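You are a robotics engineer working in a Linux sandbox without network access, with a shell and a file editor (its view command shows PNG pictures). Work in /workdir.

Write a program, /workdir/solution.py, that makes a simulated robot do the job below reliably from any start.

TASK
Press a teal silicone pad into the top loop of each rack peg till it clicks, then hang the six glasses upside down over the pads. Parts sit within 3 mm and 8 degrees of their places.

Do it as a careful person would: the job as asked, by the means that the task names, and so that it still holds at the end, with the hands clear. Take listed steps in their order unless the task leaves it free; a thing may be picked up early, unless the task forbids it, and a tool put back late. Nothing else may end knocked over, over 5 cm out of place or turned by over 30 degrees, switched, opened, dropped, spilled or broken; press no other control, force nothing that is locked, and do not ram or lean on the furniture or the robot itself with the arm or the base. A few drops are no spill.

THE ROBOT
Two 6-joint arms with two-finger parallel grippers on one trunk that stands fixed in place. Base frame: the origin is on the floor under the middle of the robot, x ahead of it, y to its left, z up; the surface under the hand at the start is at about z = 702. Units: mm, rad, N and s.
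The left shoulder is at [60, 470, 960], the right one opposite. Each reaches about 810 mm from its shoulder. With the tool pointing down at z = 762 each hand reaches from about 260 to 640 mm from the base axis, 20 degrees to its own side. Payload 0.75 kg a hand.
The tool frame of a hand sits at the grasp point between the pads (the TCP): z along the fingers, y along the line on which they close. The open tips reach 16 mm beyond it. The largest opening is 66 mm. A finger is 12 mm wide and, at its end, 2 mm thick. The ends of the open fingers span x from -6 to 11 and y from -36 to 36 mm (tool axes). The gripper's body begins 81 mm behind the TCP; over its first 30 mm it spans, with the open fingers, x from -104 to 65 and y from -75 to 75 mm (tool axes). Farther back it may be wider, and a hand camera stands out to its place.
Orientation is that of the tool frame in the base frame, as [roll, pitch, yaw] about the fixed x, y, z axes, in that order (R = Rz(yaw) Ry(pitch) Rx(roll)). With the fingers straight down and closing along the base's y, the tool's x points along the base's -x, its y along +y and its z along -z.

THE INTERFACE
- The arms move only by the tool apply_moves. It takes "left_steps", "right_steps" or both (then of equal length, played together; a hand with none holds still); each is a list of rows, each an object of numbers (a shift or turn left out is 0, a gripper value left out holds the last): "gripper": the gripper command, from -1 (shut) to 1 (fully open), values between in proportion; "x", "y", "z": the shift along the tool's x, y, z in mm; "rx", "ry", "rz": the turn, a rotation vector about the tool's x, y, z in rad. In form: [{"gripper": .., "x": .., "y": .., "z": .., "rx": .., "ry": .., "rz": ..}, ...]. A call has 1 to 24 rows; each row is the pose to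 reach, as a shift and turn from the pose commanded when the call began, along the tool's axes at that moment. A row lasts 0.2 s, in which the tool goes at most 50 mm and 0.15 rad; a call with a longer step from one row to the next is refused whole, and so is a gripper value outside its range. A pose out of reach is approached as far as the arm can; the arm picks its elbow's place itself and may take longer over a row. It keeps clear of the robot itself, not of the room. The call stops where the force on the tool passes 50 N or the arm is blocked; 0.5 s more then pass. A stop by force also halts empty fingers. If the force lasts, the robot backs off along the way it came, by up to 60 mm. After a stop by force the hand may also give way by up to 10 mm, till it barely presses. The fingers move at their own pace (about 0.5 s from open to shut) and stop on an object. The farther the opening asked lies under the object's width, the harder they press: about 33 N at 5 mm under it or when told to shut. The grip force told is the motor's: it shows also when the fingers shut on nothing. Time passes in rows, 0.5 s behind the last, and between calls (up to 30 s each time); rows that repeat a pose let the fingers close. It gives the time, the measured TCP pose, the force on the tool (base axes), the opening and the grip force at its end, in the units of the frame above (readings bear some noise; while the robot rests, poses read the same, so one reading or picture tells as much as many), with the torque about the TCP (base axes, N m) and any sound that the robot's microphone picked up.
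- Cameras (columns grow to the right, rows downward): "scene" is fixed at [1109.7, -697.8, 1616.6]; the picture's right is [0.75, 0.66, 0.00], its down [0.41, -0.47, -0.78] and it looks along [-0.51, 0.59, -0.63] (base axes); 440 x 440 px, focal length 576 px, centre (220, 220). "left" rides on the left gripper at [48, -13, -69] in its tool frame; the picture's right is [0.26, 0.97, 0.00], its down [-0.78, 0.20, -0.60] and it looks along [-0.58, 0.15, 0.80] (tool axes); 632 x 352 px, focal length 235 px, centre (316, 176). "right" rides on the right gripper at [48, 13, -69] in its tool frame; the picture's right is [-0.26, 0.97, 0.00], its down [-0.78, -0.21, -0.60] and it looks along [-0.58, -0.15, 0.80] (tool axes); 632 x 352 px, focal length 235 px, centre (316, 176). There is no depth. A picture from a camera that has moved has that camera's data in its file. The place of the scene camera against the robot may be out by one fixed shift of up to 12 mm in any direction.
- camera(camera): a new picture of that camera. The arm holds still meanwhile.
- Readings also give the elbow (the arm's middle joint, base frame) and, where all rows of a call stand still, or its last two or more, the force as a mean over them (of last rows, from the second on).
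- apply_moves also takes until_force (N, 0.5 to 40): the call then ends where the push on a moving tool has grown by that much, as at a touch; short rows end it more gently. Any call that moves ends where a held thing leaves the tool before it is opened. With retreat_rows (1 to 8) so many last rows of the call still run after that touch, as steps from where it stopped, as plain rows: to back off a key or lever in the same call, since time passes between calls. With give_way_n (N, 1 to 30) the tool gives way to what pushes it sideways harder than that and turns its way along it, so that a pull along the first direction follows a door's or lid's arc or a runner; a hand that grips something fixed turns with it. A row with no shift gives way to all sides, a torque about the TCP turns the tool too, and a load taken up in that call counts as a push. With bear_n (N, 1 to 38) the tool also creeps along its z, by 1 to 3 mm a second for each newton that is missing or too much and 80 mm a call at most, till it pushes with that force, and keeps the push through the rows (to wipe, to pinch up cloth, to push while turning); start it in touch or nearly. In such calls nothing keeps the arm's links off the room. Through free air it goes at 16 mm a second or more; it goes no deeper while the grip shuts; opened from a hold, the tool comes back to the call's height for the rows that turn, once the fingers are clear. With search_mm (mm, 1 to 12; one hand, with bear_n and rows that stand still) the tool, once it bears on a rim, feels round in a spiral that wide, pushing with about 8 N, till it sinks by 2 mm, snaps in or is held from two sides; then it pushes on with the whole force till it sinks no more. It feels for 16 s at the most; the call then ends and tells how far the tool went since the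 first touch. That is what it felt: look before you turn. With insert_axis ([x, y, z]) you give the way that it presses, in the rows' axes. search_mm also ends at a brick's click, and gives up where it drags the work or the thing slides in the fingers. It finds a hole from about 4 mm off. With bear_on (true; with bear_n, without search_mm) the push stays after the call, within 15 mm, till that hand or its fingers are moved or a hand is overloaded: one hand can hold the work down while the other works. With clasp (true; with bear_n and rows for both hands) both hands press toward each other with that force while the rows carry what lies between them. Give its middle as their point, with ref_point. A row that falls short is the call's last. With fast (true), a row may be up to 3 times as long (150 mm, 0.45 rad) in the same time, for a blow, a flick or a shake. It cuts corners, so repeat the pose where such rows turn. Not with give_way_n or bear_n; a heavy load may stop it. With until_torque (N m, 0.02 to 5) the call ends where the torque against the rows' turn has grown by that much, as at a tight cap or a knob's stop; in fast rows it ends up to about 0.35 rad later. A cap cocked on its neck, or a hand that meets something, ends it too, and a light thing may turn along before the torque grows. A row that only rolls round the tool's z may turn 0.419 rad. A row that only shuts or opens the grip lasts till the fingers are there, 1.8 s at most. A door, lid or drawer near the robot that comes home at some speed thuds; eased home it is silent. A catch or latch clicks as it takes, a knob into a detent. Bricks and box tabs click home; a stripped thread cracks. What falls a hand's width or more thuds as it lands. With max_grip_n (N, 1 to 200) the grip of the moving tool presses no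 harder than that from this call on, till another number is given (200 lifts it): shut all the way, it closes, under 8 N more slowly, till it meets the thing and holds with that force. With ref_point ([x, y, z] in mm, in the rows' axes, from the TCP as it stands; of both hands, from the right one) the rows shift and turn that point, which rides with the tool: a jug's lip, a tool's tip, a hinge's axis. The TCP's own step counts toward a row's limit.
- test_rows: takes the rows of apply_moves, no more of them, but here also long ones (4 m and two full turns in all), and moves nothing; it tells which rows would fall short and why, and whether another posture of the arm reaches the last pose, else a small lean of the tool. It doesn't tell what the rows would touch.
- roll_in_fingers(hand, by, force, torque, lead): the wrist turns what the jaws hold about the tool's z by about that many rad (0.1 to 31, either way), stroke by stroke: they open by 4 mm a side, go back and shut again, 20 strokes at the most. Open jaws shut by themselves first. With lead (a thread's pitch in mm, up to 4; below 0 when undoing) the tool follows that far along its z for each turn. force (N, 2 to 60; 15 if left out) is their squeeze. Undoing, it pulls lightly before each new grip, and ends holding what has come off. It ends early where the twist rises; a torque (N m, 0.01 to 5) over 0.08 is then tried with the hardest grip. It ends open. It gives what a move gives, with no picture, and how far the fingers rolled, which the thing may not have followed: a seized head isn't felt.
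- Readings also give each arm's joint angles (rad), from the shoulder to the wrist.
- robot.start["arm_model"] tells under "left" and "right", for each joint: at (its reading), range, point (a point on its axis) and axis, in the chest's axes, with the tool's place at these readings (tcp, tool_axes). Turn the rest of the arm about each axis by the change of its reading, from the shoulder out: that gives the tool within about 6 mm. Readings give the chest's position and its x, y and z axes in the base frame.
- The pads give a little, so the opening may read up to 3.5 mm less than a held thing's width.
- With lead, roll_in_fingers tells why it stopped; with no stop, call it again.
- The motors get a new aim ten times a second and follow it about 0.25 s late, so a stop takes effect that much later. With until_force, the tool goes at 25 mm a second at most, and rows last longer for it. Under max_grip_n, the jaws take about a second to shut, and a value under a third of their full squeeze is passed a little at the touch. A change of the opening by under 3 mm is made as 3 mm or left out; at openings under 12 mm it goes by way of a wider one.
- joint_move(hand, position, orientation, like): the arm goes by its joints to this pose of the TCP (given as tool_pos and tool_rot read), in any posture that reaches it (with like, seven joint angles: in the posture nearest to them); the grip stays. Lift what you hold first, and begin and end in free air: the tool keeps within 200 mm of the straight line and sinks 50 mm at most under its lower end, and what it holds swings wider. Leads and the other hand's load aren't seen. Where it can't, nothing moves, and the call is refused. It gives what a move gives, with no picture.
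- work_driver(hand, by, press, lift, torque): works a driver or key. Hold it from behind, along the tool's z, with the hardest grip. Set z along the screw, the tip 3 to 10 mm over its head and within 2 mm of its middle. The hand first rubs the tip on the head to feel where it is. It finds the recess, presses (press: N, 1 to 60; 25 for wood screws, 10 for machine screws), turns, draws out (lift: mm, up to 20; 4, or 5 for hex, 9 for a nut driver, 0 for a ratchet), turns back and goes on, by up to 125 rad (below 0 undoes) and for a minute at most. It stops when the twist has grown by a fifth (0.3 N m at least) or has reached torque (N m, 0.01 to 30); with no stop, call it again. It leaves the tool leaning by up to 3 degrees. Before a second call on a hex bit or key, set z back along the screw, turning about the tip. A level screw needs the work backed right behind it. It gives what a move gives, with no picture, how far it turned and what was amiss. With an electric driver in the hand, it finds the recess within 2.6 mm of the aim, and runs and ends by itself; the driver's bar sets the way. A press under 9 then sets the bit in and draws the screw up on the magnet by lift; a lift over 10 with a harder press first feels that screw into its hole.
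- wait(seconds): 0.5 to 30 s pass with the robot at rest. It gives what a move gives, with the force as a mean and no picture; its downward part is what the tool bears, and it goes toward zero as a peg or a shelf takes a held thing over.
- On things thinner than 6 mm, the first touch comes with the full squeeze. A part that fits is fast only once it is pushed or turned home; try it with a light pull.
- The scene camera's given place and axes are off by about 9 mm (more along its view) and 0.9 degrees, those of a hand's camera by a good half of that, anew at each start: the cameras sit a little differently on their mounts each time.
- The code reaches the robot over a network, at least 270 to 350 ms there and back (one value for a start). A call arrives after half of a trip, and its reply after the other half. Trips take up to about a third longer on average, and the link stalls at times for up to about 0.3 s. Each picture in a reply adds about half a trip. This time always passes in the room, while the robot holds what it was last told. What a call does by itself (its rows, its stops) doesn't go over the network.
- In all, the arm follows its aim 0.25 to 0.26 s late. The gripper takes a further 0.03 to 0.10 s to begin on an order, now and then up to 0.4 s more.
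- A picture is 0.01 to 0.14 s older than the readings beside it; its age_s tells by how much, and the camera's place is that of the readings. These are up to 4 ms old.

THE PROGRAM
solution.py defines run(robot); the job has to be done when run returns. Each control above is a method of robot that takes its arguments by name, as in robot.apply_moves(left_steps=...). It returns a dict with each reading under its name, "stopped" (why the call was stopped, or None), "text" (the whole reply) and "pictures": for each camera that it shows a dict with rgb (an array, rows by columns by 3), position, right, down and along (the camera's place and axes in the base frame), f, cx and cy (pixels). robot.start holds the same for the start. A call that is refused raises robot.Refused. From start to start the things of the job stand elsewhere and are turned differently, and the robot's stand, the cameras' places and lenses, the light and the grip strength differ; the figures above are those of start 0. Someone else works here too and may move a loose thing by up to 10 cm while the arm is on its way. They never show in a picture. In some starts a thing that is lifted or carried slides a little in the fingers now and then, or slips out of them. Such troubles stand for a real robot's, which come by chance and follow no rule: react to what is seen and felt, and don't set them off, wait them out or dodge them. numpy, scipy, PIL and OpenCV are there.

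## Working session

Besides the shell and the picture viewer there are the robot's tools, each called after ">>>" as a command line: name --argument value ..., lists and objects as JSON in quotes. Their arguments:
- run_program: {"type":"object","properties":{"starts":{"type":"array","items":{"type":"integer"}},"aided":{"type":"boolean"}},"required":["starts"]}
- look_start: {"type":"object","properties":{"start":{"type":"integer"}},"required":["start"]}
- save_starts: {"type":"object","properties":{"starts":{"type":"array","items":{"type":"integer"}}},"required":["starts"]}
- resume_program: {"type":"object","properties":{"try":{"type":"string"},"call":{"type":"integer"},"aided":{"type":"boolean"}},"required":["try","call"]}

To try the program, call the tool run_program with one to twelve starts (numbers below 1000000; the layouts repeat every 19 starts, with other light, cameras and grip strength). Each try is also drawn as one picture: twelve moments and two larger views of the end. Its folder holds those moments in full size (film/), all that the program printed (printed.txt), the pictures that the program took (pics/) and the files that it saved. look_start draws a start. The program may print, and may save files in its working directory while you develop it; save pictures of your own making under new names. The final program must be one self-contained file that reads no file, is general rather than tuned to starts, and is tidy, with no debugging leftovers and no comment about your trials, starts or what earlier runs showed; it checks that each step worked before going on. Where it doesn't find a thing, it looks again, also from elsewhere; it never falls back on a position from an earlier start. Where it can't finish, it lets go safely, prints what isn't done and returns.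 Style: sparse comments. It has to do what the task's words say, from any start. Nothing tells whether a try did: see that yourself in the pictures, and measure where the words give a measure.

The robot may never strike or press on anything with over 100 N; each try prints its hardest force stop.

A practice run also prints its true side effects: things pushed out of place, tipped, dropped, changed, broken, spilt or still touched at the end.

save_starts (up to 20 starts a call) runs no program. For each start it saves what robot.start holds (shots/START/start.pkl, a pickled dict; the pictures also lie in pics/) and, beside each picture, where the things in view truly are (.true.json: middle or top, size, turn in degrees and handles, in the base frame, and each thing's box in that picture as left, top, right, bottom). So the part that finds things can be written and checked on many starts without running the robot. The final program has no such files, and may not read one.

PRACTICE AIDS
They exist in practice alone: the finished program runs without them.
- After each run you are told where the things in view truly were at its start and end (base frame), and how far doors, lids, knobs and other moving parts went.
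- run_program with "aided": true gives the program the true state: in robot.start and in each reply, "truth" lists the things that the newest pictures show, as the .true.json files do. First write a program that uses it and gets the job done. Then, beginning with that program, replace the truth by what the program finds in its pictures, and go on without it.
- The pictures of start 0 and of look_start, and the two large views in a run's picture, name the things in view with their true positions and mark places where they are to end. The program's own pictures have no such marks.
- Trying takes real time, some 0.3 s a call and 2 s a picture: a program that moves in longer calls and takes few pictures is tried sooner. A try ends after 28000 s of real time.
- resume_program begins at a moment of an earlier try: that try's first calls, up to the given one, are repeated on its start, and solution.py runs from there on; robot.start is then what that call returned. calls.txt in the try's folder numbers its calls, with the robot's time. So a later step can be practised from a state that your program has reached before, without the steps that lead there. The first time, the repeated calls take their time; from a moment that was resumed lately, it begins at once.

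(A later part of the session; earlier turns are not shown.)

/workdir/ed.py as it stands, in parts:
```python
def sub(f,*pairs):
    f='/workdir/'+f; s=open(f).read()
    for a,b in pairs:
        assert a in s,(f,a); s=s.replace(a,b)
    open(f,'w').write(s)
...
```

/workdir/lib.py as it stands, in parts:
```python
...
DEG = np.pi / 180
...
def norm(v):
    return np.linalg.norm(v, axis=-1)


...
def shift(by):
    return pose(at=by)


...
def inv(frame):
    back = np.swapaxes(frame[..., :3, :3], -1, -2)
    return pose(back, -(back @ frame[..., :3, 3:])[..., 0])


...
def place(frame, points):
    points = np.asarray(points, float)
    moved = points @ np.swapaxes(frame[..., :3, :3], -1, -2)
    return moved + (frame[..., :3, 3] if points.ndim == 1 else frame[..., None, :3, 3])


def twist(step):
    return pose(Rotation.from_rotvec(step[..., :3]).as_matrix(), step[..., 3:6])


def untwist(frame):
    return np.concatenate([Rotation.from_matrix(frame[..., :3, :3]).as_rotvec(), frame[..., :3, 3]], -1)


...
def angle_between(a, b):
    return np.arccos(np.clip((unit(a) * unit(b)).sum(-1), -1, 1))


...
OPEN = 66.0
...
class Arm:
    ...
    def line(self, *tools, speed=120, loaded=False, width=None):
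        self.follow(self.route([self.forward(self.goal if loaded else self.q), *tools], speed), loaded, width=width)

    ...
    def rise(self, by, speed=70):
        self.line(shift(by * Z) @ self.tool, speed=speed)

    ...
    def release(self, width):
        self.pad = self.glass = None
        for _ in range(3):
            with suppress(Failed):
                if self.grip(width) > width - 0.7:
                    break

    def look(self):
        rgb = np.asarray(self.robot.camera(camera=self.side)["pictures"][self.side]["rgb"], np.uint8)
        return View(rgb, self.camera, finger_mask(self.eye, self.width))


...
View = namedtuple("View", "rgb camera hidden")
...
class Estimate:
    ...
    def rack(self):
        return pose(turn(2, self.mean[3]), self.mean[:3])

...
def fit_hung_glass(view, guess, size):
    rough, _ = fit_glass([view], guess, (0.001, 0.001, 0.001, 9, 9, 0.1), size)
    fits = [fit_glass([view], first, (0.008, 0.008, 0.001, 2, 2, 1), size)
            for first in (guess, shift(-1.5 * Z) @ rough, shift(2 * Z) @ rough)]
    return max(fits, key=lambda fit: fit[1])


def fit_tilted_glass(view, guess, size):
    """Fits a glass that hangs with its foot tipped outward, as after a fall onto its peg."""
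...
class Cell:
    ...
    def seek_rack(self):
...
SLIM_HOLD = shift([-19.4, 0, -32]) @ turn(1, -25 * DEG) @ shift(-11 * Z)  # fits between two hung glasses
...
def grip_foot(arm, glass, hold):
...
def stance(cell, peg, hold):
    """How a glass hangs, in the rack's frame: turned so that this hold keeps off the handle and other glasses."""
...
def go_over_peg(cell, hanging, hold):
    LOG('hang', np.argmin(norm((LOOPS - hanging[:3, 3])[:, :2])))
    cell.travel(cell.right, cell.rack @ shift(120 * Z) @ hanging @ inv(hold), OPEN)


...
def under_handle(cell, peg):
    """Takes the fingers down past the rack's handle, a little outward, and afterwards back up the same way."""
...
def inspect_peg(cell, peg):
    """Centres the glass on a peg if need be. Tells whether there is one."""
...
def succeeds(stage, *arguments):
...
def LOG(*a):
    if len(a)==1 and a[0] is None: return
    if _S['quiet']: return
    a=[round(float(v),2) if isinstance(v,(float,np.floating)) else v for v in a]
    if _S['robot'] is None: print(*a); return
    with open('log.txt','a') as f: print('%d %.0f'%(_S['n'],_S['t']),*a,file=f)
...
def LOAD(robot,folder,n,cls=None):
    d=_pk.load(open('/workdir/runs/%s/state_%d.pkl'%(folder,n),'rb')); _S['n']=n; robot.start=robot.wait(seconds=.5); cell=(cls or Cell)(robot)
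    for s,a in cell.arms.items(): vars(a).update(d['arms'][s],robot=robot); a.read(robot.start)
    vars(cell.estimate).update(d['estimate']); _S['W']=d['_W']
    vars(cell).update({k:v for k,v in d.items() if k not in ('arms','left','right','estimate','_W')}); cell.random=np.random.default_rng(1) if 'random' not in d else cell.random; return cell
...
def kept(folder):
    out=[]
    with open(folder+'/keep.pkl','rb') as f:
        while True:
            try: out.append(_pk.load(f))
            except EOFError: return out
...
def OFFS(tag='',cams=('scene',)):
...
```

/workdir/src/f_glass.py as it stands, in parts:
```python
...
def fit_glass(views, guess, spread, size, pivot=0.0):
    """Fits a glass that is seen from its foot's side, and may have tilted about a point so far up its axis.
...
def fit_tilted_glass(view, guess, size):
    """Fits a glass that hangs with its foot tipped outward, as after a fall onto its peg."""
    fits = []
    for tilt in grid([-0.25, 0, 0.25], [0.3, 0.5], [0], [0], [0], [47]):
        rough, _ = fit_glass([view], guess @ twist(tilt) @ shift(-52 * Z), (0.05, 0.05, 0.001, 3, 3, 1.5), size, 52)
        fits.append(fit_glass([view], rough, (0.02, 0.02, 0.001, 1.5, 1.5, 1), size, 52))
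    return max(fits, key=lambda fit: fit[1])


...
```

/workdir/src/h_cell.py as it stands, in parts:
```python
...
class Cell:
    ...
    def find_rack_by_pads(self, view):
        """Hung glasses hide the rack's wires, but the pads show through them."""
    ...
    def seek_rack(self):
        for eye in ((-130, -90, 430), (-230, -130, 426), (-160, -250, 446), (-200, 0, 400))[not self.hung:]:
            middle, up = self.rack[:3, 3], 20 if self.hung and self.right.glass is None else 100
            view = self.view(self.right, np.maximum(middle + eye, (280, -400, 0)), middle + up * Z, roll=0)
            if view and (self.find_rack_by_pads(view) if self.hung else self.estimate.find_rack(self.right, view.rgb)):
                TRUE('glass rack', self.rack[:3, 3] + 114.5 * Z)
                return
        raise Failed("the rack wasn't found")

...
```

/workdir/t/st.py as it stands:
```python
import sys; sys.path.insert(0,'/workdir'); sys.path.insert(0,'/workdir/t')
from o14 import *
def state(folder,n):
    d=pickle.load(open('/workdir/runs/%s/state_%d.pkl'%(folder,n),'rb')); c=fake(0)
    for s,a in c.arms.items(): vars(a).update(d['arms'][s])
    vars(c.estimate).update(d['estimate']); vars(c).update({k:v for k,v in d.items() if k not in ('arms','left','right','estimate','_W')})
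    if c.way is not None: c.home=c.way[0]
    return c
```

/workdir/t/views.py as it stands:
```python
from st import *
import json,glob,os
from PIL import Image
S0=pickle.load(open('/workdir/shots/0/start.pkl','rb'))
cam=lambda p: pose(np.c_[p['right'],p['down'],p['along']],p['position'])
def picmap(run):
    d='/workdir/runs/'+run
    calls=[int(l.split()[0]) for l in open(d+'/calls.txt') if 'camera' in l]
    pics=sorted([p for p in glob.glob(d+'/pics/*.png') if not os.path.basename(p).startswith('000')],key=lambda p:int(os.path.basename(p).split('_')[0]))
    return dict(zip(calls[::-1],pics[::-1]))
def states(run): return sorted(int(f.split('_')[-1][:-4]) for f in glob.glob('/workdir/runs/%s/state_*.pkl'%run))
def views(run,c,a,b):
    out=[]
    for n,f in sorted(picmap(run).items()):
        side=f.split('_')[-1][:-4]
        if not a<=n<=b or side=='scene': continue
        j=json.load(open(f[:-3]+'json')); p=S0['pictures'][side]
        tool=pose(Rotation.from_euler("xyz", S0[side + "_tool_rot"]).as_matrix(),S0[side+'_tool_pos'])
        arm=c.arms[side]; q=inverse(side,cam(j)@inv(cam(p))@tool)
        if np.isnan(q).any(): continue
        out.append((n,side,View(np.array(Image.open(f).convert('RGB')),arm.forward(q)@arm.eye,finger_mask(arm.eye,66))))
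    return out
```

```bash
cd /workdir && cat > t/o66.py <<'E'
from views import *
for d in sorted(glob.glob('/workdir/runs/109*'))+glob.glob('/workdir/runs/116*')+glob.glob('/workdir/runs/10[0-8]*'):
    if not os.path.exists(d+'/keep.pkl'): continue
    for k in kept(d):
        if k['tag']!='hung' or k.get('W') is None: continue
        G=[t for t in k['truth'] if 'emboss' in t['name'] and norm(place(k['W'],t['centre'])-k['guess'][:3,3])<70]
        if G and G[0]['tilt']>175: continue
        v=View(*k['view']); g,q=fit_tilted_glass(v,k['guess'],k['size'])
        print(d[14:],k['n'],[t['tilt'] for t in G],untwist(inv(k['guess'])@g)*[57,57,57,1,1,1],round(q,2),round(fit_hung_glass(v,k['guess'],k['size'])[1],2))
E
cd t; python o66.py; cd ..; cat > t/e47.py <<'E'
def _run(robot):
    cell=LOAD(robot,'109_start110',407); cell.right.glass=None
    cell.seek_rack()
    LOG(inspect_peg(cell,4))
    OFFS('end',('scene','right'))
E
python build.py t/e47.py
```

```text
109_start101 628 [] [ 11.62  48.04   3.15 -45.71  -2.05  12.46] 0.33 0.19
109_start102 686 [] [17.22 22.09 -1.67 -8.06 14.82 -1.93] 0.15 0.17
109_start102 877 [] [-11.69   3.86   1.31  -4.07  -8.21  -0.53] 0.19 0.15
109_start102 925 [] [-13.46   4.25   1.78  -4.76 -13.99  -2.79] 0.17 0.12
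109_start102 973 [] [-12.92   4.26   1.44  -5.8  -13.99  -3.42] 0.19 0.13
109_start102 1021 [] [-13.23   3.98   1.6   -5.25 -13.8   -3.57] 0.18 0.12
109_start102 1069 [] [-11.84   3.4    1.41  -5.1  -13.52  -5.12] 0.19 0.13
109_start102 1117 [] [-13.21   4.56   1.44  -6.53 -13.63  -4.28] 0.2 0.13
109_start102 1342 [] [-16.76   6.59   1.7   -6.18 -10.64  -1.72] 0.19 0.14
109_start102 1390 [] [-12.37   3.47   1.5   -5.79 -12.78  -5.97] 0.19 0.13
109_start102 1438 [] [-16.79   4.78   2.05  -2.58  -7.87  -1.93] 0.19 0.12
109_start102 1486 [] [-12.     4.35   1.31  -4.83  -7.55  -0.51] 0.18 0.13
109_start102 1534 [] [-16.77   4.33   1.95  -2.4   -9.3   -3.09] 0.19 0.14
109_start102 1582 [] [-13.98   3.71   1.87  -4.47 -13.99  -5.83] 0.16 0.13
109_start110 454 [159] [ -7.15  21.2   -1.65 -24.55  -7.57  -0.67] 0.54 0.24
109_start114 824 [] [ 20.73  22.35  -2.44 -14.61  19.07   0.03] 0.19 0.17
109_start114 875 [] [  7.03  19.21  -1.08 -10.21  -4.63  -6.06] 0.2 0.19
109_start114 926 [] [ 21.3   23.12  -2.49 -14.46  20.15   3.12] 0.21 0.19
109_start114 977 [] [ 22.71  21.95  -0.54 -13.39  21.19   0.97] 0.2 0.19
109_start114 1028 [] [ 22.43  22.25  -2.85 -14.01  20.97   1.2 ] 0.21 0.19
109_start114 1079 [] [ 21.38  23.18  -2.51 -13.54  20.29   1.85] 0.21 0.2
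109_start114 1381 [] [ 19.48  21.32  -0.24 -11.22  19.1   -0.6 ] 0.19 0.13
109_start114 1432 [] [ 25.33  20.96  -3.69 -12.96  23.46   0.17] 0.21 0.13
109_start114 1484 [] [ 17.22  20.42  -1.75 -10.45  16.66  -2.76] 0.2 0.15
109_start114 1536 [] [ 22.66  22.51  -2.93 -14.77  21.76   2.7 ] 0.2 0.12
109_start114 1588 [] [ 21.91  22.81  -0.42 -14.37  21.26   1.63] 0.19 0.13
109_start114 1639 [] [ 18.77  21.93  -2.03 -11.95  18.55  -1.4 ] 0.2 0.14
116_start110 640 [139] [-19.09  33.75   0.58 -26.63 -13.89   5.69] 0.47 0.25
116_start110 744 [142] [-15.31  32.98  -0.21 -27.84  -9.97   4.13] 0.44 0.22
116_start110 803 [142] [-15.32  31.88  -0.21 -27.26  -9.91   3.7 ] 0.44 0.2
116_start110 862 [142] [-15.37  32.03  -0.16 -26.72  -9.73   3.29] 0.46 0.21
106_start9 687 [] [ -9.4   20.68  -1.19 -25.7    3.74  -3.82] 0.17 0.14
106_start9 806 [] [-16.1    5.96   1.68  -4.72  -9.75  -1.73] 0.16 0.13
106_start9 852 [] [20.27 20.43 -0.47 -8.65 11.98 -0.91] 0.16 0.12
106_start9 900 [] [-15.85   4.48   1.84  -1.62  -9.05  -3.94] 0.19 0.13
106_start9 946 [] [-15.11   3.93   1.79  -1.11  -8.79  -3.86] 0.18 0.14
106_start9 992 [] [-16.22   4.27   2.11  -1.43  -8.84  -3.76] 0.17 0.12
106_start9 1038 [] [20.86 20.95 -0.53 -7.66 13.64  2.25] 0.18 0.12
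```

>>> resume_program --try "109_start110" --call 407 --aided true

```text
start 110: the program ran to its end; ended at 930 s after 14 calls; force stops 0; side effects: drip tray was pushed out of place; picture: runs/126_start110/film.png
truly, at the start (base frame, mm): embossed glass middle [374.0, 353.0, 750.0], turned -90.0 degrees; embossed glass middle [483.0, 402.0, 750.0], turned -63.0 degrees; embossed glass middle [394.0, 201.0, 750.0], turned -129.0 degrees; embossed glass middle [548.0, 200.0, 750.0], turned 7.0 degrees; embossed glass middle [626.0, 347.0, 750.0], turned -157.0 degrees; embossed glass middle [653.0, 201.0, 750.0], turned 111.0 degrees; silicone pad middle [564.0, -206.0, 706.0], turned 81.0 degrees; silicone pad middle [450.0, -174.0, 706.0], turned -151.0 degrees; silicone pad middle [317.0, -108.0, 706.0], turned -65.0 degrees; silicone pad middle [446.0, -9.0, 706.0], turned 32.0 degrees; silicone pad middle [486.0, -283.0, 706.0], turned 22.0 degrees; silicone pad middle [542.0, -272.0, 706.0], turned 96.0 degrees
truly, at the end (base frame, mm): embossed glass middle [431.0, -274.0, 833.0], turned -143.0 degrees; embossed glass middle [483.0, 402.0, 750.0], turned -63.0 degrees; embossed glass middle [222.0, -172.0, 750.0], turned -94.0 degrees; embossed glass middle [548.0, 200.0, 750.0], turned 7.0 degrees; embossed glass middle [626.0, 347.0, 750.0], turned -157.0 degrees; embossed glass middle [653.0, 201.0, 750.0], turned 111.0 degrees; silicone pad middle [380.0, -125.0, 868.0], turned -99.0 degrees; silicone pad middle [328.0, -205.0, 868.0], turned -129.0 degrees; silicone pad middle [487.0, -196.0, 868.0], turned 24.0 degrees; silicone pad middle [383.0, -353.0, 868.0], turned 54.0 degrees; silicone pad middle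 [276.0, -282.0, 868.0], turned 176.0 degrees; glass rack middle [386.0, -232.0, 812.0], turned -123.0 degrees; drip tray middle [386.0, -233.0, 706.0], turned -123.0 degrees; folded paper middle [636.0, -310.0, 703.0], its own corners [[627.0, -247.0, 711.0], [639.0, -373.0, 698.0], [646.0, -372.0, 698.0], [632.0, -247.0, 711.0]], 100% lying open
```

```bash
cd /workdir; ./L 126; ./L 109_start110 | awk '$1>=400 && $1<=492' | head -40; ls runs/126*/pics; sed -n 404,410p runs/109_start110/calls.txt
```

```text
/workdir/runs/126_start110
409 904 ! None thud
411 906 by pads [0. 0. 0.17 5.97 3.23 0. ] [0.76]
411 906 true glass rack [386.0, -232.0, 812.0] est-true [0.95 -1. -1.41] tilt 0 yaw -123.0
411 906 stance 4 0.0 14.53 0.73
411 906 hang 4
417 921 hung [-10.71 -15.15 -2.56] [0.47 -0.05] 0.19 off None
417 921 TRUEOFF 4 [105.08 63.04] err None tilt 0 rack [(386.0, -232.0, -123.0)]
417 921 tilted [-0.3 10.98 0.08 -6.07 7.67 -3.63] 0.14
419 928 False
421 928 OFFS end [386.0, -232.0, 812.0] -123.0 0 mean [-3.49 -1.59] [[-3, -2]] 180
400 871 at [-0.16 -0.2 -0.16 -0.25 0.49 -0.88]
403 878 hang 4 0.0 14.53 0.74
407 899 ! stopped in row 23 (right hand): the held thing left the tool; the commanded pose is now the measured one thud
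407 899 FAILED the right arm was stopped in row 23 (right hand): the held thing left the tool; the commanded pose is now the measured one
410 905 by pads [0. 0. -0.4 -0.42 1.79 0. ] [0.75]
410 905 true glass rack [380.0, -230.0, 812.0] est-true [2.72 -0.49 -1.39] tilt 0 yaw -124.0
449 987 grainy [[660.0, 200.0, 0.82], [550.0, 200.0, 0.81], [630.0, 350.0, 0.75], [490.0, 410.0, 0.74], [330.0, -220.0, 0.38], [440.0, -260.0, 0.27], [820.0, 650.0, 0.17]
449 987 survey 18 pads [] glasses [[654.0, 205.0], [484.0, 404.0], [550.0, 204.0], [628.0, 352.0]]
449 987 hang 4 0.0 14.53 0.75
454 1002 hung [-3.37 7.44 3.17] [-0.43 0.5 ] 0.24 off None
454 1002 TRUEOFF 4 [2.51 1.92] err None tilt 159 rack [(380.0, -230.0, -124.0)]
455 1006 glass [549.5 203.5 698.27] left lean 4.01
459 1017 rim [549.5 203.5 698.27] [(([-1.25, -0.5 , 0. ]), 0.62)]
459 1017 true embossed [548.0, 200.0, 750.0] est-true [0.64 -0.33 -1.89] tilt 0 yaw 7.0
461 1020 rim [548.25 203. 698.27] [(([0.25, 0.25, 0. ]), 0.53)]
463 1023 rim [548.25 203. 698.27] [(([0.25, 0.25, 0. ]), 0.46)]
466 1029 pinch 3.0
466 1029 handover 280.0 120.0 205 80.0 15.0 0.4 [0.19 0.6 2.35 1.68 1.76 -1.31] [1.06 0.82 1.37 1.78 0.8 -0.56]
468 1039 offered 2.9
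471 1045 foot 100 [-2. -0.76 -0.13 3.01 0.34 -4.67] 0.57
473 1048 foot 70 [-0.43 -0.37 0.26 -0.48 -1.64 3.32] 0.59
475 1052 foot 35 [-0.03 -0.11 -0.08 1.2 1.28 -0.84] 0.61
480 1062 at [-0.03 0.48 -0.15 0.42 -0.03 0.09]
483 1069 hang 4 0.0 14.53 0.75
488 1087 held [0.5 1.83 0. -1.58 0.13 1.5 ] 0.55 61.6
490 1093 ! stopped in row 9 (right hand): the force on the tool passed its limit at 52 N (the readings are from after the stop); the commanded pose is now the measured on
491 1096 FAILED the right arm was stopped in row 9 (right hand): the force on the tool passed its limit at 52 N (the readings are from after the stop); the commanded pose
466_right.json
466_right.png
472_right.json
472_right.png
475_scene.json
475_scene.png
476_right.json
476_right.png
404 882.8 s apply_moves
405 887.0 s apply_moves
406 892.8 s apply_moves
407 899.0 s apply_moves
408 903.4 s apply_moves
409 905.3 s apply_moves
410 905.7 s camera
```

```bash
cd /workdir && python - <<'E'
from ed import *
sub('src/f_glass.py',('''        rough, _ = fit_glass([view], guess @ twist(tilt) @ shift(-52 * Z), (0.05, 0.05, 0.001, 3, 3, 1.5), size, 52)
        fits.append(fit_glass([view], rough, (0.02, 0.02, 0.001, 1.5, 1.5, 1), size, 52))
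''','''        glass, _ = fit_glass([view], guess @ twist(tilt) @ shift(-52 * Z), (0.05, 0.05, 0.001, 3, 3, 1.5), size, 52)
        glass, quality = fit_glass([view], glass, (0.02, 0.02, 0.001, 1.5, 1.5, 1), size, 52)
        fits.append((glass, quality * (angle_between(glass[:3, 2], -Z) < 44 * DEG)))
'''))
E
python build.py t/e47.py
```

```text
(no output)
```

>>> resume_program --try "109_start110" --call 410 --aided true

```text
start 110: the program ran to its end; ended at 931 s after 13 calls; force stops 0; side effects: drip tray was pushed out of place; picture: runs/127_start110/film.png
truly, at the start (base frame, mm): embossed glass middle [374.0, 353.0, 750.0], turned -90.0 degrees; embossed glass middle [483.0, 402.0, 750.0], turned -63.0 degrees; embossed glass middle [394.0, 201.0, 750.0], turned -129.0 degrees; embossed glass middle [548.0, 200.0, 750.0], turned 7.0 degrees; embossed glass middle [626.0, 347.0, 750.0], turned -157.0 degrees; embossed glass middle [653.0, 201.0, 750.0], turned 111.0 degrees; silicone pad middle [564.0, -206.0, 706.0], turned 81.0 degrees; silicone pad middle [450.0, -174.0, 706.0], turned -151.0 degrees; silicone pad middle [317.0, -108.0, 706.0], turned -65.0 degrees; silicone pad middle [446.0, -9.0, 706.0], turned 32.0 degrees; silicone pad middle [486.0, -283.0, 706.0], turned 22.0 degrees; silicone pad middle [542.0, -272.0, 706.0], turned 96.0 degrees
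truly, at the end (base frame, mm): embossed glass middle [431.0, -275.0, 833.0], turned -142.0 degrees; embossed glass middle [483.0, 402.0, 750.0], turned -63.0 degrees; embossed glass middle [230.0, -171.0, 750.0], turned -39.0 degrees; embossed glass middle [548.0, 200.0, 750.0], turned 7.0 degrees; embossed glass middle [626.0, 347.0, 750.0], turned -157.0 degrees; embossed glass middle [653.0, 201.0, 750.0], turned 111.0 degrees; silicone pad middle [379.0, -127.0, 868.0], turned -98.0 degrees; silicone pad middle [328.0, -207.0, 868.0], turned -128.0 degrees; silicone pad middle [487.0, -195.0, 868.0], turned 25.0 degrees; silicone pad middle [387.0, -354.0, 868.0], turned 55.0 degrees; silicone pad middle [279.0, -286.0, 868.0], turned 177.0 degrees; glass rack middle [387.0, -234.0, 812.0], turned -122.0 degrees; drip tray middle [387.0, -233.0, 706.0], turned -122.0 degrees; folded paper middle [636.0, -310.0, 703.0], its own corners [[627.0, -247.0, 711.0], [639.0, -373.0, 698.0], [646.0, -372.0, 698.0], [632.0, -247.0, 711.0]], 100% lying open
```

```bash
cd /workdir; ./L 127
```

```text
/workdir/runs/127_start110
410 908 by pads [0. 0. 1.5 7.09 2.07 0. ] [0.73]
410 908 true glass rack [387.0, -234.0, 812.0] est-true [1.61 0.2 -1.4 ] tilt 0 yaw -122.0
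410 908 stance 4 0.0 14.53 0.72
410 908 hang 4
416 923 hung [-15.04 -9.73 -3.08] [0.51 -0.4 ] 0.18 off None
416 923 TRUEOFF 4 [101.97 -22.37] err None tilt 0 rack [(387.0, -234.0, -122.0)]
416 923 tilted [-2.62 3.96 0.37 -5.46 8.25 -7.79] 0.21
418 930 False
420 930 OFFS end [387.0, -234.0, 812.0] -122.0 0 mean [-5.06 -2.34] [[-5, -2]] 180
```

```bash
cd /workdir && cat > t/e48.py <<'E'
def _run(robot):
    cell=LOAD(robot,'109_start110',374); arm=cell.right; peg=1
    for side,out in ((0,25),(-15,35),(10,30)):
        hanging=stance(cell,peg,SLIM_HOLD); go_over_peg(cell,hanging,SLIM_HOLD)
        with under_handle(cell,peg):
            glass=cell.rack@hanging
            arm.line(shift(37*Z)@glass@inv(SLIM_HOLD),speed=60)
            seen,q=fit_hung_glass(arm.look(),glass,cell.size)
            grip_foot(arm,seen,SLIM_HOLD); arm.rise(10)
            t=seen@twist(np.array([side*DEG,out*DEG,0,0,0,44]))@shift(-52*Z)
            arm.line(t@inv(SLIM_HOLD),speed=40); arm.release(OPEN); arm.line(t@shift(-50*Z)@inv(SLIM_HOLD),speed=40)
        cell.hung={}
        cell.seek_rack()
        LOG('RESULT',succeeds(inspect_peg,cell,peg),cell.hung)
        if not cell.hung: break
    OFFS('end',('scene','right'))
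E
python build.py t/e48.py
```

```text
(no output)
```

>>> resume_program --try "109_start110" --call 374 --aided true

```text
start 110: the program crashed; ended at 966 s after 67 calls; force stops 0; side effects: drip tray was pushed out of place; picture: runs/128_start110/film.png
truly, at the start (base frame, mm): embossed glass middle [374.0, 353.0, 750.0], turned -90.0 degrees; embossed glass middle [483.0, 402.0, 750.0], turned -63.0 degrees; embossed glass middle [394.0, 201.0, 750.0], turned -129.0 degrees; embossed glass middle [548.0, 200.0, 750.0], turned 7.0 degrees; embossed glass middle [626.0, 347.0, 750.0], turned -157.0 degrees; embossed glass middle [653.0, 201.0, 750.0], turned 111.0 degrees; silicone pad middle [564.0, -206.0, 706.0], turned 81.0 degrees; silicone pad middle [450.0, -174.0, 706.0], turned -151.0 degrees; silicone pad middle [317.0, -108.0, 706.0], turned -65.0 degrees; silicone pad middle [446.0, -9.0, 706.0], turned 32.0 degrees; silicone pad middle [486.0, -283.0, 706.0], turned 22.0 degrees; silicone pad middle [542.0, -272.0, 706.0], turned 96.0 degrees
truly, at the end (base frame, mm): embossed glass middle [428.0, -272.0, 836.0], turned -146.0 degrees; embossed glass middle [483.0, 402.0, 750.0], turned -63.0 degrees; embossed glass middle [394.0, 201.0, 750.0], turned -129.0 degrees; embossed glass middle [548.0, 200.0, 750.0], turned 7.0 degrees; embossed glass middle [626.0, 347.0, 750.0], turned -157.0 degrees; embossed glass middle [653.0, 201.0, 750.0], turned 111.0 degrees; silicone pad middle [376.0, -124.0, 868.0], turned -100.0 degrees; silicone pad middle [324.0, -203.0, 868.0], turned -129.0 degrees; silicone pad middle [483.0, -195.0, 868.0], turned 24.0 degrees; silicone pad middle [379.0, -351.0, 868.0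], turned 54.0 degrees; silicone pad middle [272.0, -281.0, 868.0], turned 176.0 degrees; glass rack middle [382.0, -231.0, 812.0], turned -124.0 degrees; drip tray middle [381.0, -232.0, 706.0], turned -124.0 degrees
Traceback (most recent call last):
  File "solution.py", line 2155, in run
    def run(robot): _run(Spy(robot))
                    ~~~~^^^^^^^^^^^^
  File "solution.py", line 2212, in _run
    cell.seek_rack()
    ~~~~~~~~~~~~~~^^
  File "solution.py", line 1142, in seek_rack
    raise Failed("the rack wasn't found")
<run_path>.Failed: the rack wasn't found
```

```bash
cd /workdir; ./L 128 | grep -v -E "stance|hang |true gl"; cat runs/128*/printed.txt
```

```text
/workdir/runs/128_start110
382 830 at [-0.03 0.09 0.27 -0.61 -0.45 0.08]
383 832 gripw 61.9
391 854 find [19, 89, 87, 28]
396 866 hung [7.09 2.63 1.95] [0.24 0.59] 0.24 off None
396 866 TRUEOFF 1 [2.78 0.53] err None tilt 157 rack [(381.0, -231.0, -124.0)]
396 866 tilted [-2.93 21.17 0.45 -19.39 -1.62 -2.03] 0.49
398 872 tilted [-3.73 22.83 0.55 -22.68 -2.76 0.03] 0.55 15.13
400 875 tilted [-3.32 22.94 0.46 -22.45 -2.89 0.05] 0.56 15.13
404 883 at [-0.06 0.09 0.1 0.37 -0.3 0.07]
405 885 gripw 62.3
408 894 down [0.3 0.65 2.26] -3.0 [-1.2 -1.5 8.2]
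409 894 held [0.68 -0.57 -0.02 1.17 0.67 -0.42] 0.53 62.3
409 894 TRUEOFF 1 [1.39 0.27] err [-1.76 -0.32] tilt 180 rack [(382.0, -231.0, -124.0)]
414 903 drop [0.05 -0.15 -1.7 ] [0.25 0.27]
418 909 hung [0.3 1.01 2.5 ] [-0.31 0.19] 0.53 off [0.49 0.27]
418 909 TRUEOFF 1 [1.39 0.27] err [-0.9 0.01] tilt 180 rack [(382.0, -231.0, -124.0)]
420 914 RESULT True {1: np.float64(0.5571435637403179)}
427 929 at [0.31 -0.01 0.42 -1.05 0.39 0.58]
428 931 gripw 61.6
437 956 find [22, 79, 80, 27]
439 960 find [18, 53, 49, 40]
441 965 find [37, 75, 74, 31]
  File "solution.py", line 1142, in seek_rack
    raise Failed("the rack wasn't found")
<run_path>.Failed: the rack wasn't found
Traceback (most recent call last):
  File "solution.py", line 2155, in run
    def run(robot): _run(Spy(robot))
                    ~~~~^^^^^^^^^^^^
  File "solution.py", line 2212, in _run
    cell.seek_rack()
    ~~~~~~~~~~~~~~^^
  File "solution.py", line 1142, in seek_rack
    raise Failed("the rack wasn't found")
<run_path>.Failed: the rack wasn't found
```

```bash
cd /workdir && python - <<'E'
from ed import *
sub('src/h_cell.py',('''        for eye in ((-130, -90, 430), (-230, -130, 426), (-160, -250, 446), (-200, 0, 400))[not self.hung:]:
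            middle, up = self.rack[:3, 3], 20 if self.hung and self.right.glass is None else 100
''','''        by_pads = len(self.padded) == 6
        for eye in ((-130, -90, 430), (-230, -130, 426), (-160, -250, 446), (-200, 0, 400))[not by_pads:]:
            middle, up = self.rack[:3, 3], 20 if by_pads and self.right.glass is None else 100
'''),('self.find_rack_by_pads(view) if self.hung else','self.find_rack_by_pads(view) if by_pads else'))
E
sed -i 's/((0,25),(-15,35),(10,30))/((-15,35),(10,38),(0,13))/' t/e48.py; python build.py t/e48.py
```

```text
(no output)
```

>>> resume_program --try "109_start110" --call 374 --aided true

```text
start 110: the program ran to its end; ended at 1105 s after 132 calls; force stops 0; side effects: drip tray was pushed out of place; picture: runs/129_start110/film.png
truly, at the start (base frame, mm): embossed glass middle [374.0, 353.0, 750.0], turned -90.0 degrees; embossed glass middle [483.0, 402.0, 750.0], turned -63.0 degrees; embossed glass middle [394.0, 201.0, 750.0], turned -129.0 degrees; embossed glass middle [548.0, 200.0, 750.0], turned 7.0 degrees; embossed glass middle [626.0, 347.0, 750.0], turned -157.0 degrees; embossed glass middle [653.0, 201.0, 750.0], turned 111.0 degrees; silicone pad middle [564.0, -206.0, 706.0], turned 81.0 degrees; silicone pad middle [450.0, -174.0, 706.0], turned -151.0 degrees; silicone pad middle [317.0, -108.0, 706.0], turned -65.0 degrees; silicone pad middle [446.0, -9.0, 706.0], turned 32.0 degrees; silicone pad middle [486.0, -283.0, 706.0], turned 22.0 degrees; silicone pad middle [542.0, -272.0, 706.0], turned 96.0 degrees
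truly, at the end (base frame, mm): embossed glass middle [435.0, -277.0, 833.0], turned -145.0 degrees; embossed glass middle [483.0, 402.0, 750.0], turned -63.0 degrees; embossed glass middle [394.0, 201.0, 750.0], turned -129.0 degrees; embossed glass middle [548.0, 200.0, 750.0], turned 7.0 degrees; embossed glass middle [626.0, 347.0, 750.0], turned -157.0 degrees; embossed glass middle [653.0, 201.0, 750.0], turned 111.0 degrees; silicone pad middle [379.0, -127.0, 868.0], turned -99.0 degrees; silicone pad middle [327.0, -206.0, 868.0], turned -129.0 degrees; silicone pad middle [486.0, -197.0, 868.0], turned 24.0 degrees; silicone pad middle [383.0, -354.0, 868.0], turned 54.0 degrees; silicone pad middle [276.0, -284.0, 868.0], turned 176.0 degrees; glass rack middle [385.0, -234.0, 812.0], turned -123.0 degrees; drip tray middle [384.0, -233.0, 706.0], turned -123.0 degrees; folded paper middle [636.0, -310.0, 703.0], its own corners [[627.0, -247.0, 711.0], [639.0, -373.0, 698.0], [646.0, -372.0, 698.0], [632.0, -247.0, 711.0]], 100% lying open; folded paper middle [690.0, -351.0, 701.0], its own corners [[696.0, -289.0, 698.0], [678.0, -411.0, 706.0], [685.0, -412.0, 705.0], [701.0, -290.0, 698.0]], 100% lying open; folded paper middle [702.0, -331.0, 706.0], its own corners [[640.0, -331.0, 704.0], [732.0, -351.0, 703.0], [734.0, -315.0, 701.0], [641.0, -325.0, 703.0]], 100% lying open
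```

```bash
cd /workdir; ./L 129 | grep -v -E "stance|hang |true gl"; cat runs/129*/printed.txt
```

```text
/workdir/runs/129_start110
382 830 at [-0.14 -0. 0.14 0.04 -0.73 -0.44]
383 832 gripw 62.2
392 857 by pads [0. 0. -0.04 1.38 0.59 0. ] [0.71]
397 869 hung [18.8 14.29 3.23] [0.08 0.11] 0.16 off None
397 869 TRUEOFF 1 [-2.17 -93.47] err None tilt 144 rack [(382.0, -232.0, -124.0)]
397 869 tilted [-12.82 32.01 -0.82 -23.66 -9.95 2.07] 0.46
399 877 tilted [-13.78 32.85 -0.64 -25.84 -11.11 3.48] 0.59 13.66
401 879 tilted [-13.86 33.07 -0.64 -25.88 -11. 3.56] 0.59 13.66
403 885 at [-0.2 -0.21 0.09 -0.39 -0.89 0.26]
404 887 gripw 61.6
408 898 down [-0.68 1.04 2.58] -3.0 [-2.1 -1. 7. ]
409 898 held [0.51 -0.17 0. -0.22 0.68 0.16] 0.52 61.6
409 898 TRUEOFF 1 [1.02 -94.3 ] err [-1.35 93.39] tilt 180 rack [(383.0, -233.0, -124.0)]
415 908 drop [-0.47 0.54 -2.45] [0.25 0.27]
419 914 hung [0.66 -0.11 2.52] [-0.18 0.25] 0.54 off [0.86 0.12]
419 914 TRUEOFF 1 [1.48 -93.47] err [-0.63 93.59] tilt 180 rack [(383.0, -233.0, -124.0)]
421 920 RESULT True {1: np.float64(0.8662058069535041)}
428 934 at [-0.04 -0.05 -0.38 1.09 -0.11 -0.25]
429 936 gripw 62.4
438 962 by pads [0. 0. -0.35 -0.16 -0.64 0. ] [0.72]
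443 974 hung [2.29 2.8 -1.72] [0.08 0.39] 0.19 off None
443 974 TRUEOFF 1 [-2.65 -92.92] err None tilt 142 rack [(383.0, -233.0, -124.0)]
443 974 tilted [10.59 35.84 1.91 -26.22 8.81 3.3 ] 0.5
445 982 tilted [11.14 36.4 1.77 -27.98 9.69 5.31] 0.6 14.5
447 984 tilted [11.28 36.52 1.74 -28.12 9.71 4.91] 0.6 14.5
450 991 at [0.35 -0.37 0.09 -0.52 0.25 0.5 ]
451 993 gripw 61.6
454 1003 down [-0.32 0.04 3.36] -1.0 [-2.7 -2.6 5.7]
455 1003 held [0.12 -0.56 0.02 0.01 0.59 1. ] 0.52 61.6
455 1003 TRUEOFF 1 [0.28 -92.36] err [-1.68 92.71] tilt 180 rack [(385.0, -234.0, -123.0)]
461 1013 drop [0.5 -0.1 -1.17] [0.25 0.27]
465 1020 hung [1.46 -0.65 2.44] [-0.27 0.18] 0.53 off [0.25 0.49]
465 1020 TRUEOFF 1 [0.98 -92.91] err [-0.72 93.39] tilt 180 rack [(385.0, -234.0, -123.0)]
467 1026 RESULT True {1: np.float64(0.5479056645846336)}
474 1040 at [-0.09 0.06 -0.27 0.37 0.04 -0.04]
475 1042 gripw 62.3
483 1062 by pads [0. 0. 0.02 2.83 1.11 0. ] [0.72]
488 1074 hung [7.31 -4.15 2.47] [0.22 -0.08] 0.57 off [9.08 -0.06]
488 1074 TRUEOFF 1 [10.28 -92.52] err [-1.2 92.46] tilt 180 rack [(385.0, -234.0, -123.0)]
491 1081 at [0.25 0.13 -0.27 0.47 -0.12 0.44]
492 1083 gripw 61.9
493 1083 held [0.55 -0.17 -0.01 0.6 0.69 0.6 ] 0.55 61.9
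498 1092 drop [-0.56 0.32 -2.03] [0.25 0.27]
502 1098 hung [1.18 -0.34 -0.04] [-0.17 0.23] 0.55 off [1.13 -0.45]
502 1098 TRUEOFF 1 [1.66 -92.9 ] err [-0.52 92.45] tilt 180 rack [(385.0, -234.0, -123.0)]
504 1104 RESULT True {1: np.float64(1.2195814416157462)}
506 1104 OFFS end [385.0, -234.0, 812.0] -123.0 0 mean [1.15 -0.23] [[1, 0]] 180
```

```bash
cd /workdir && python build.py; ls runs/129*
```

```text
calls.txt
film
film.png
keep.pkl
log.txt
pics
printed.txt
solution.py
```

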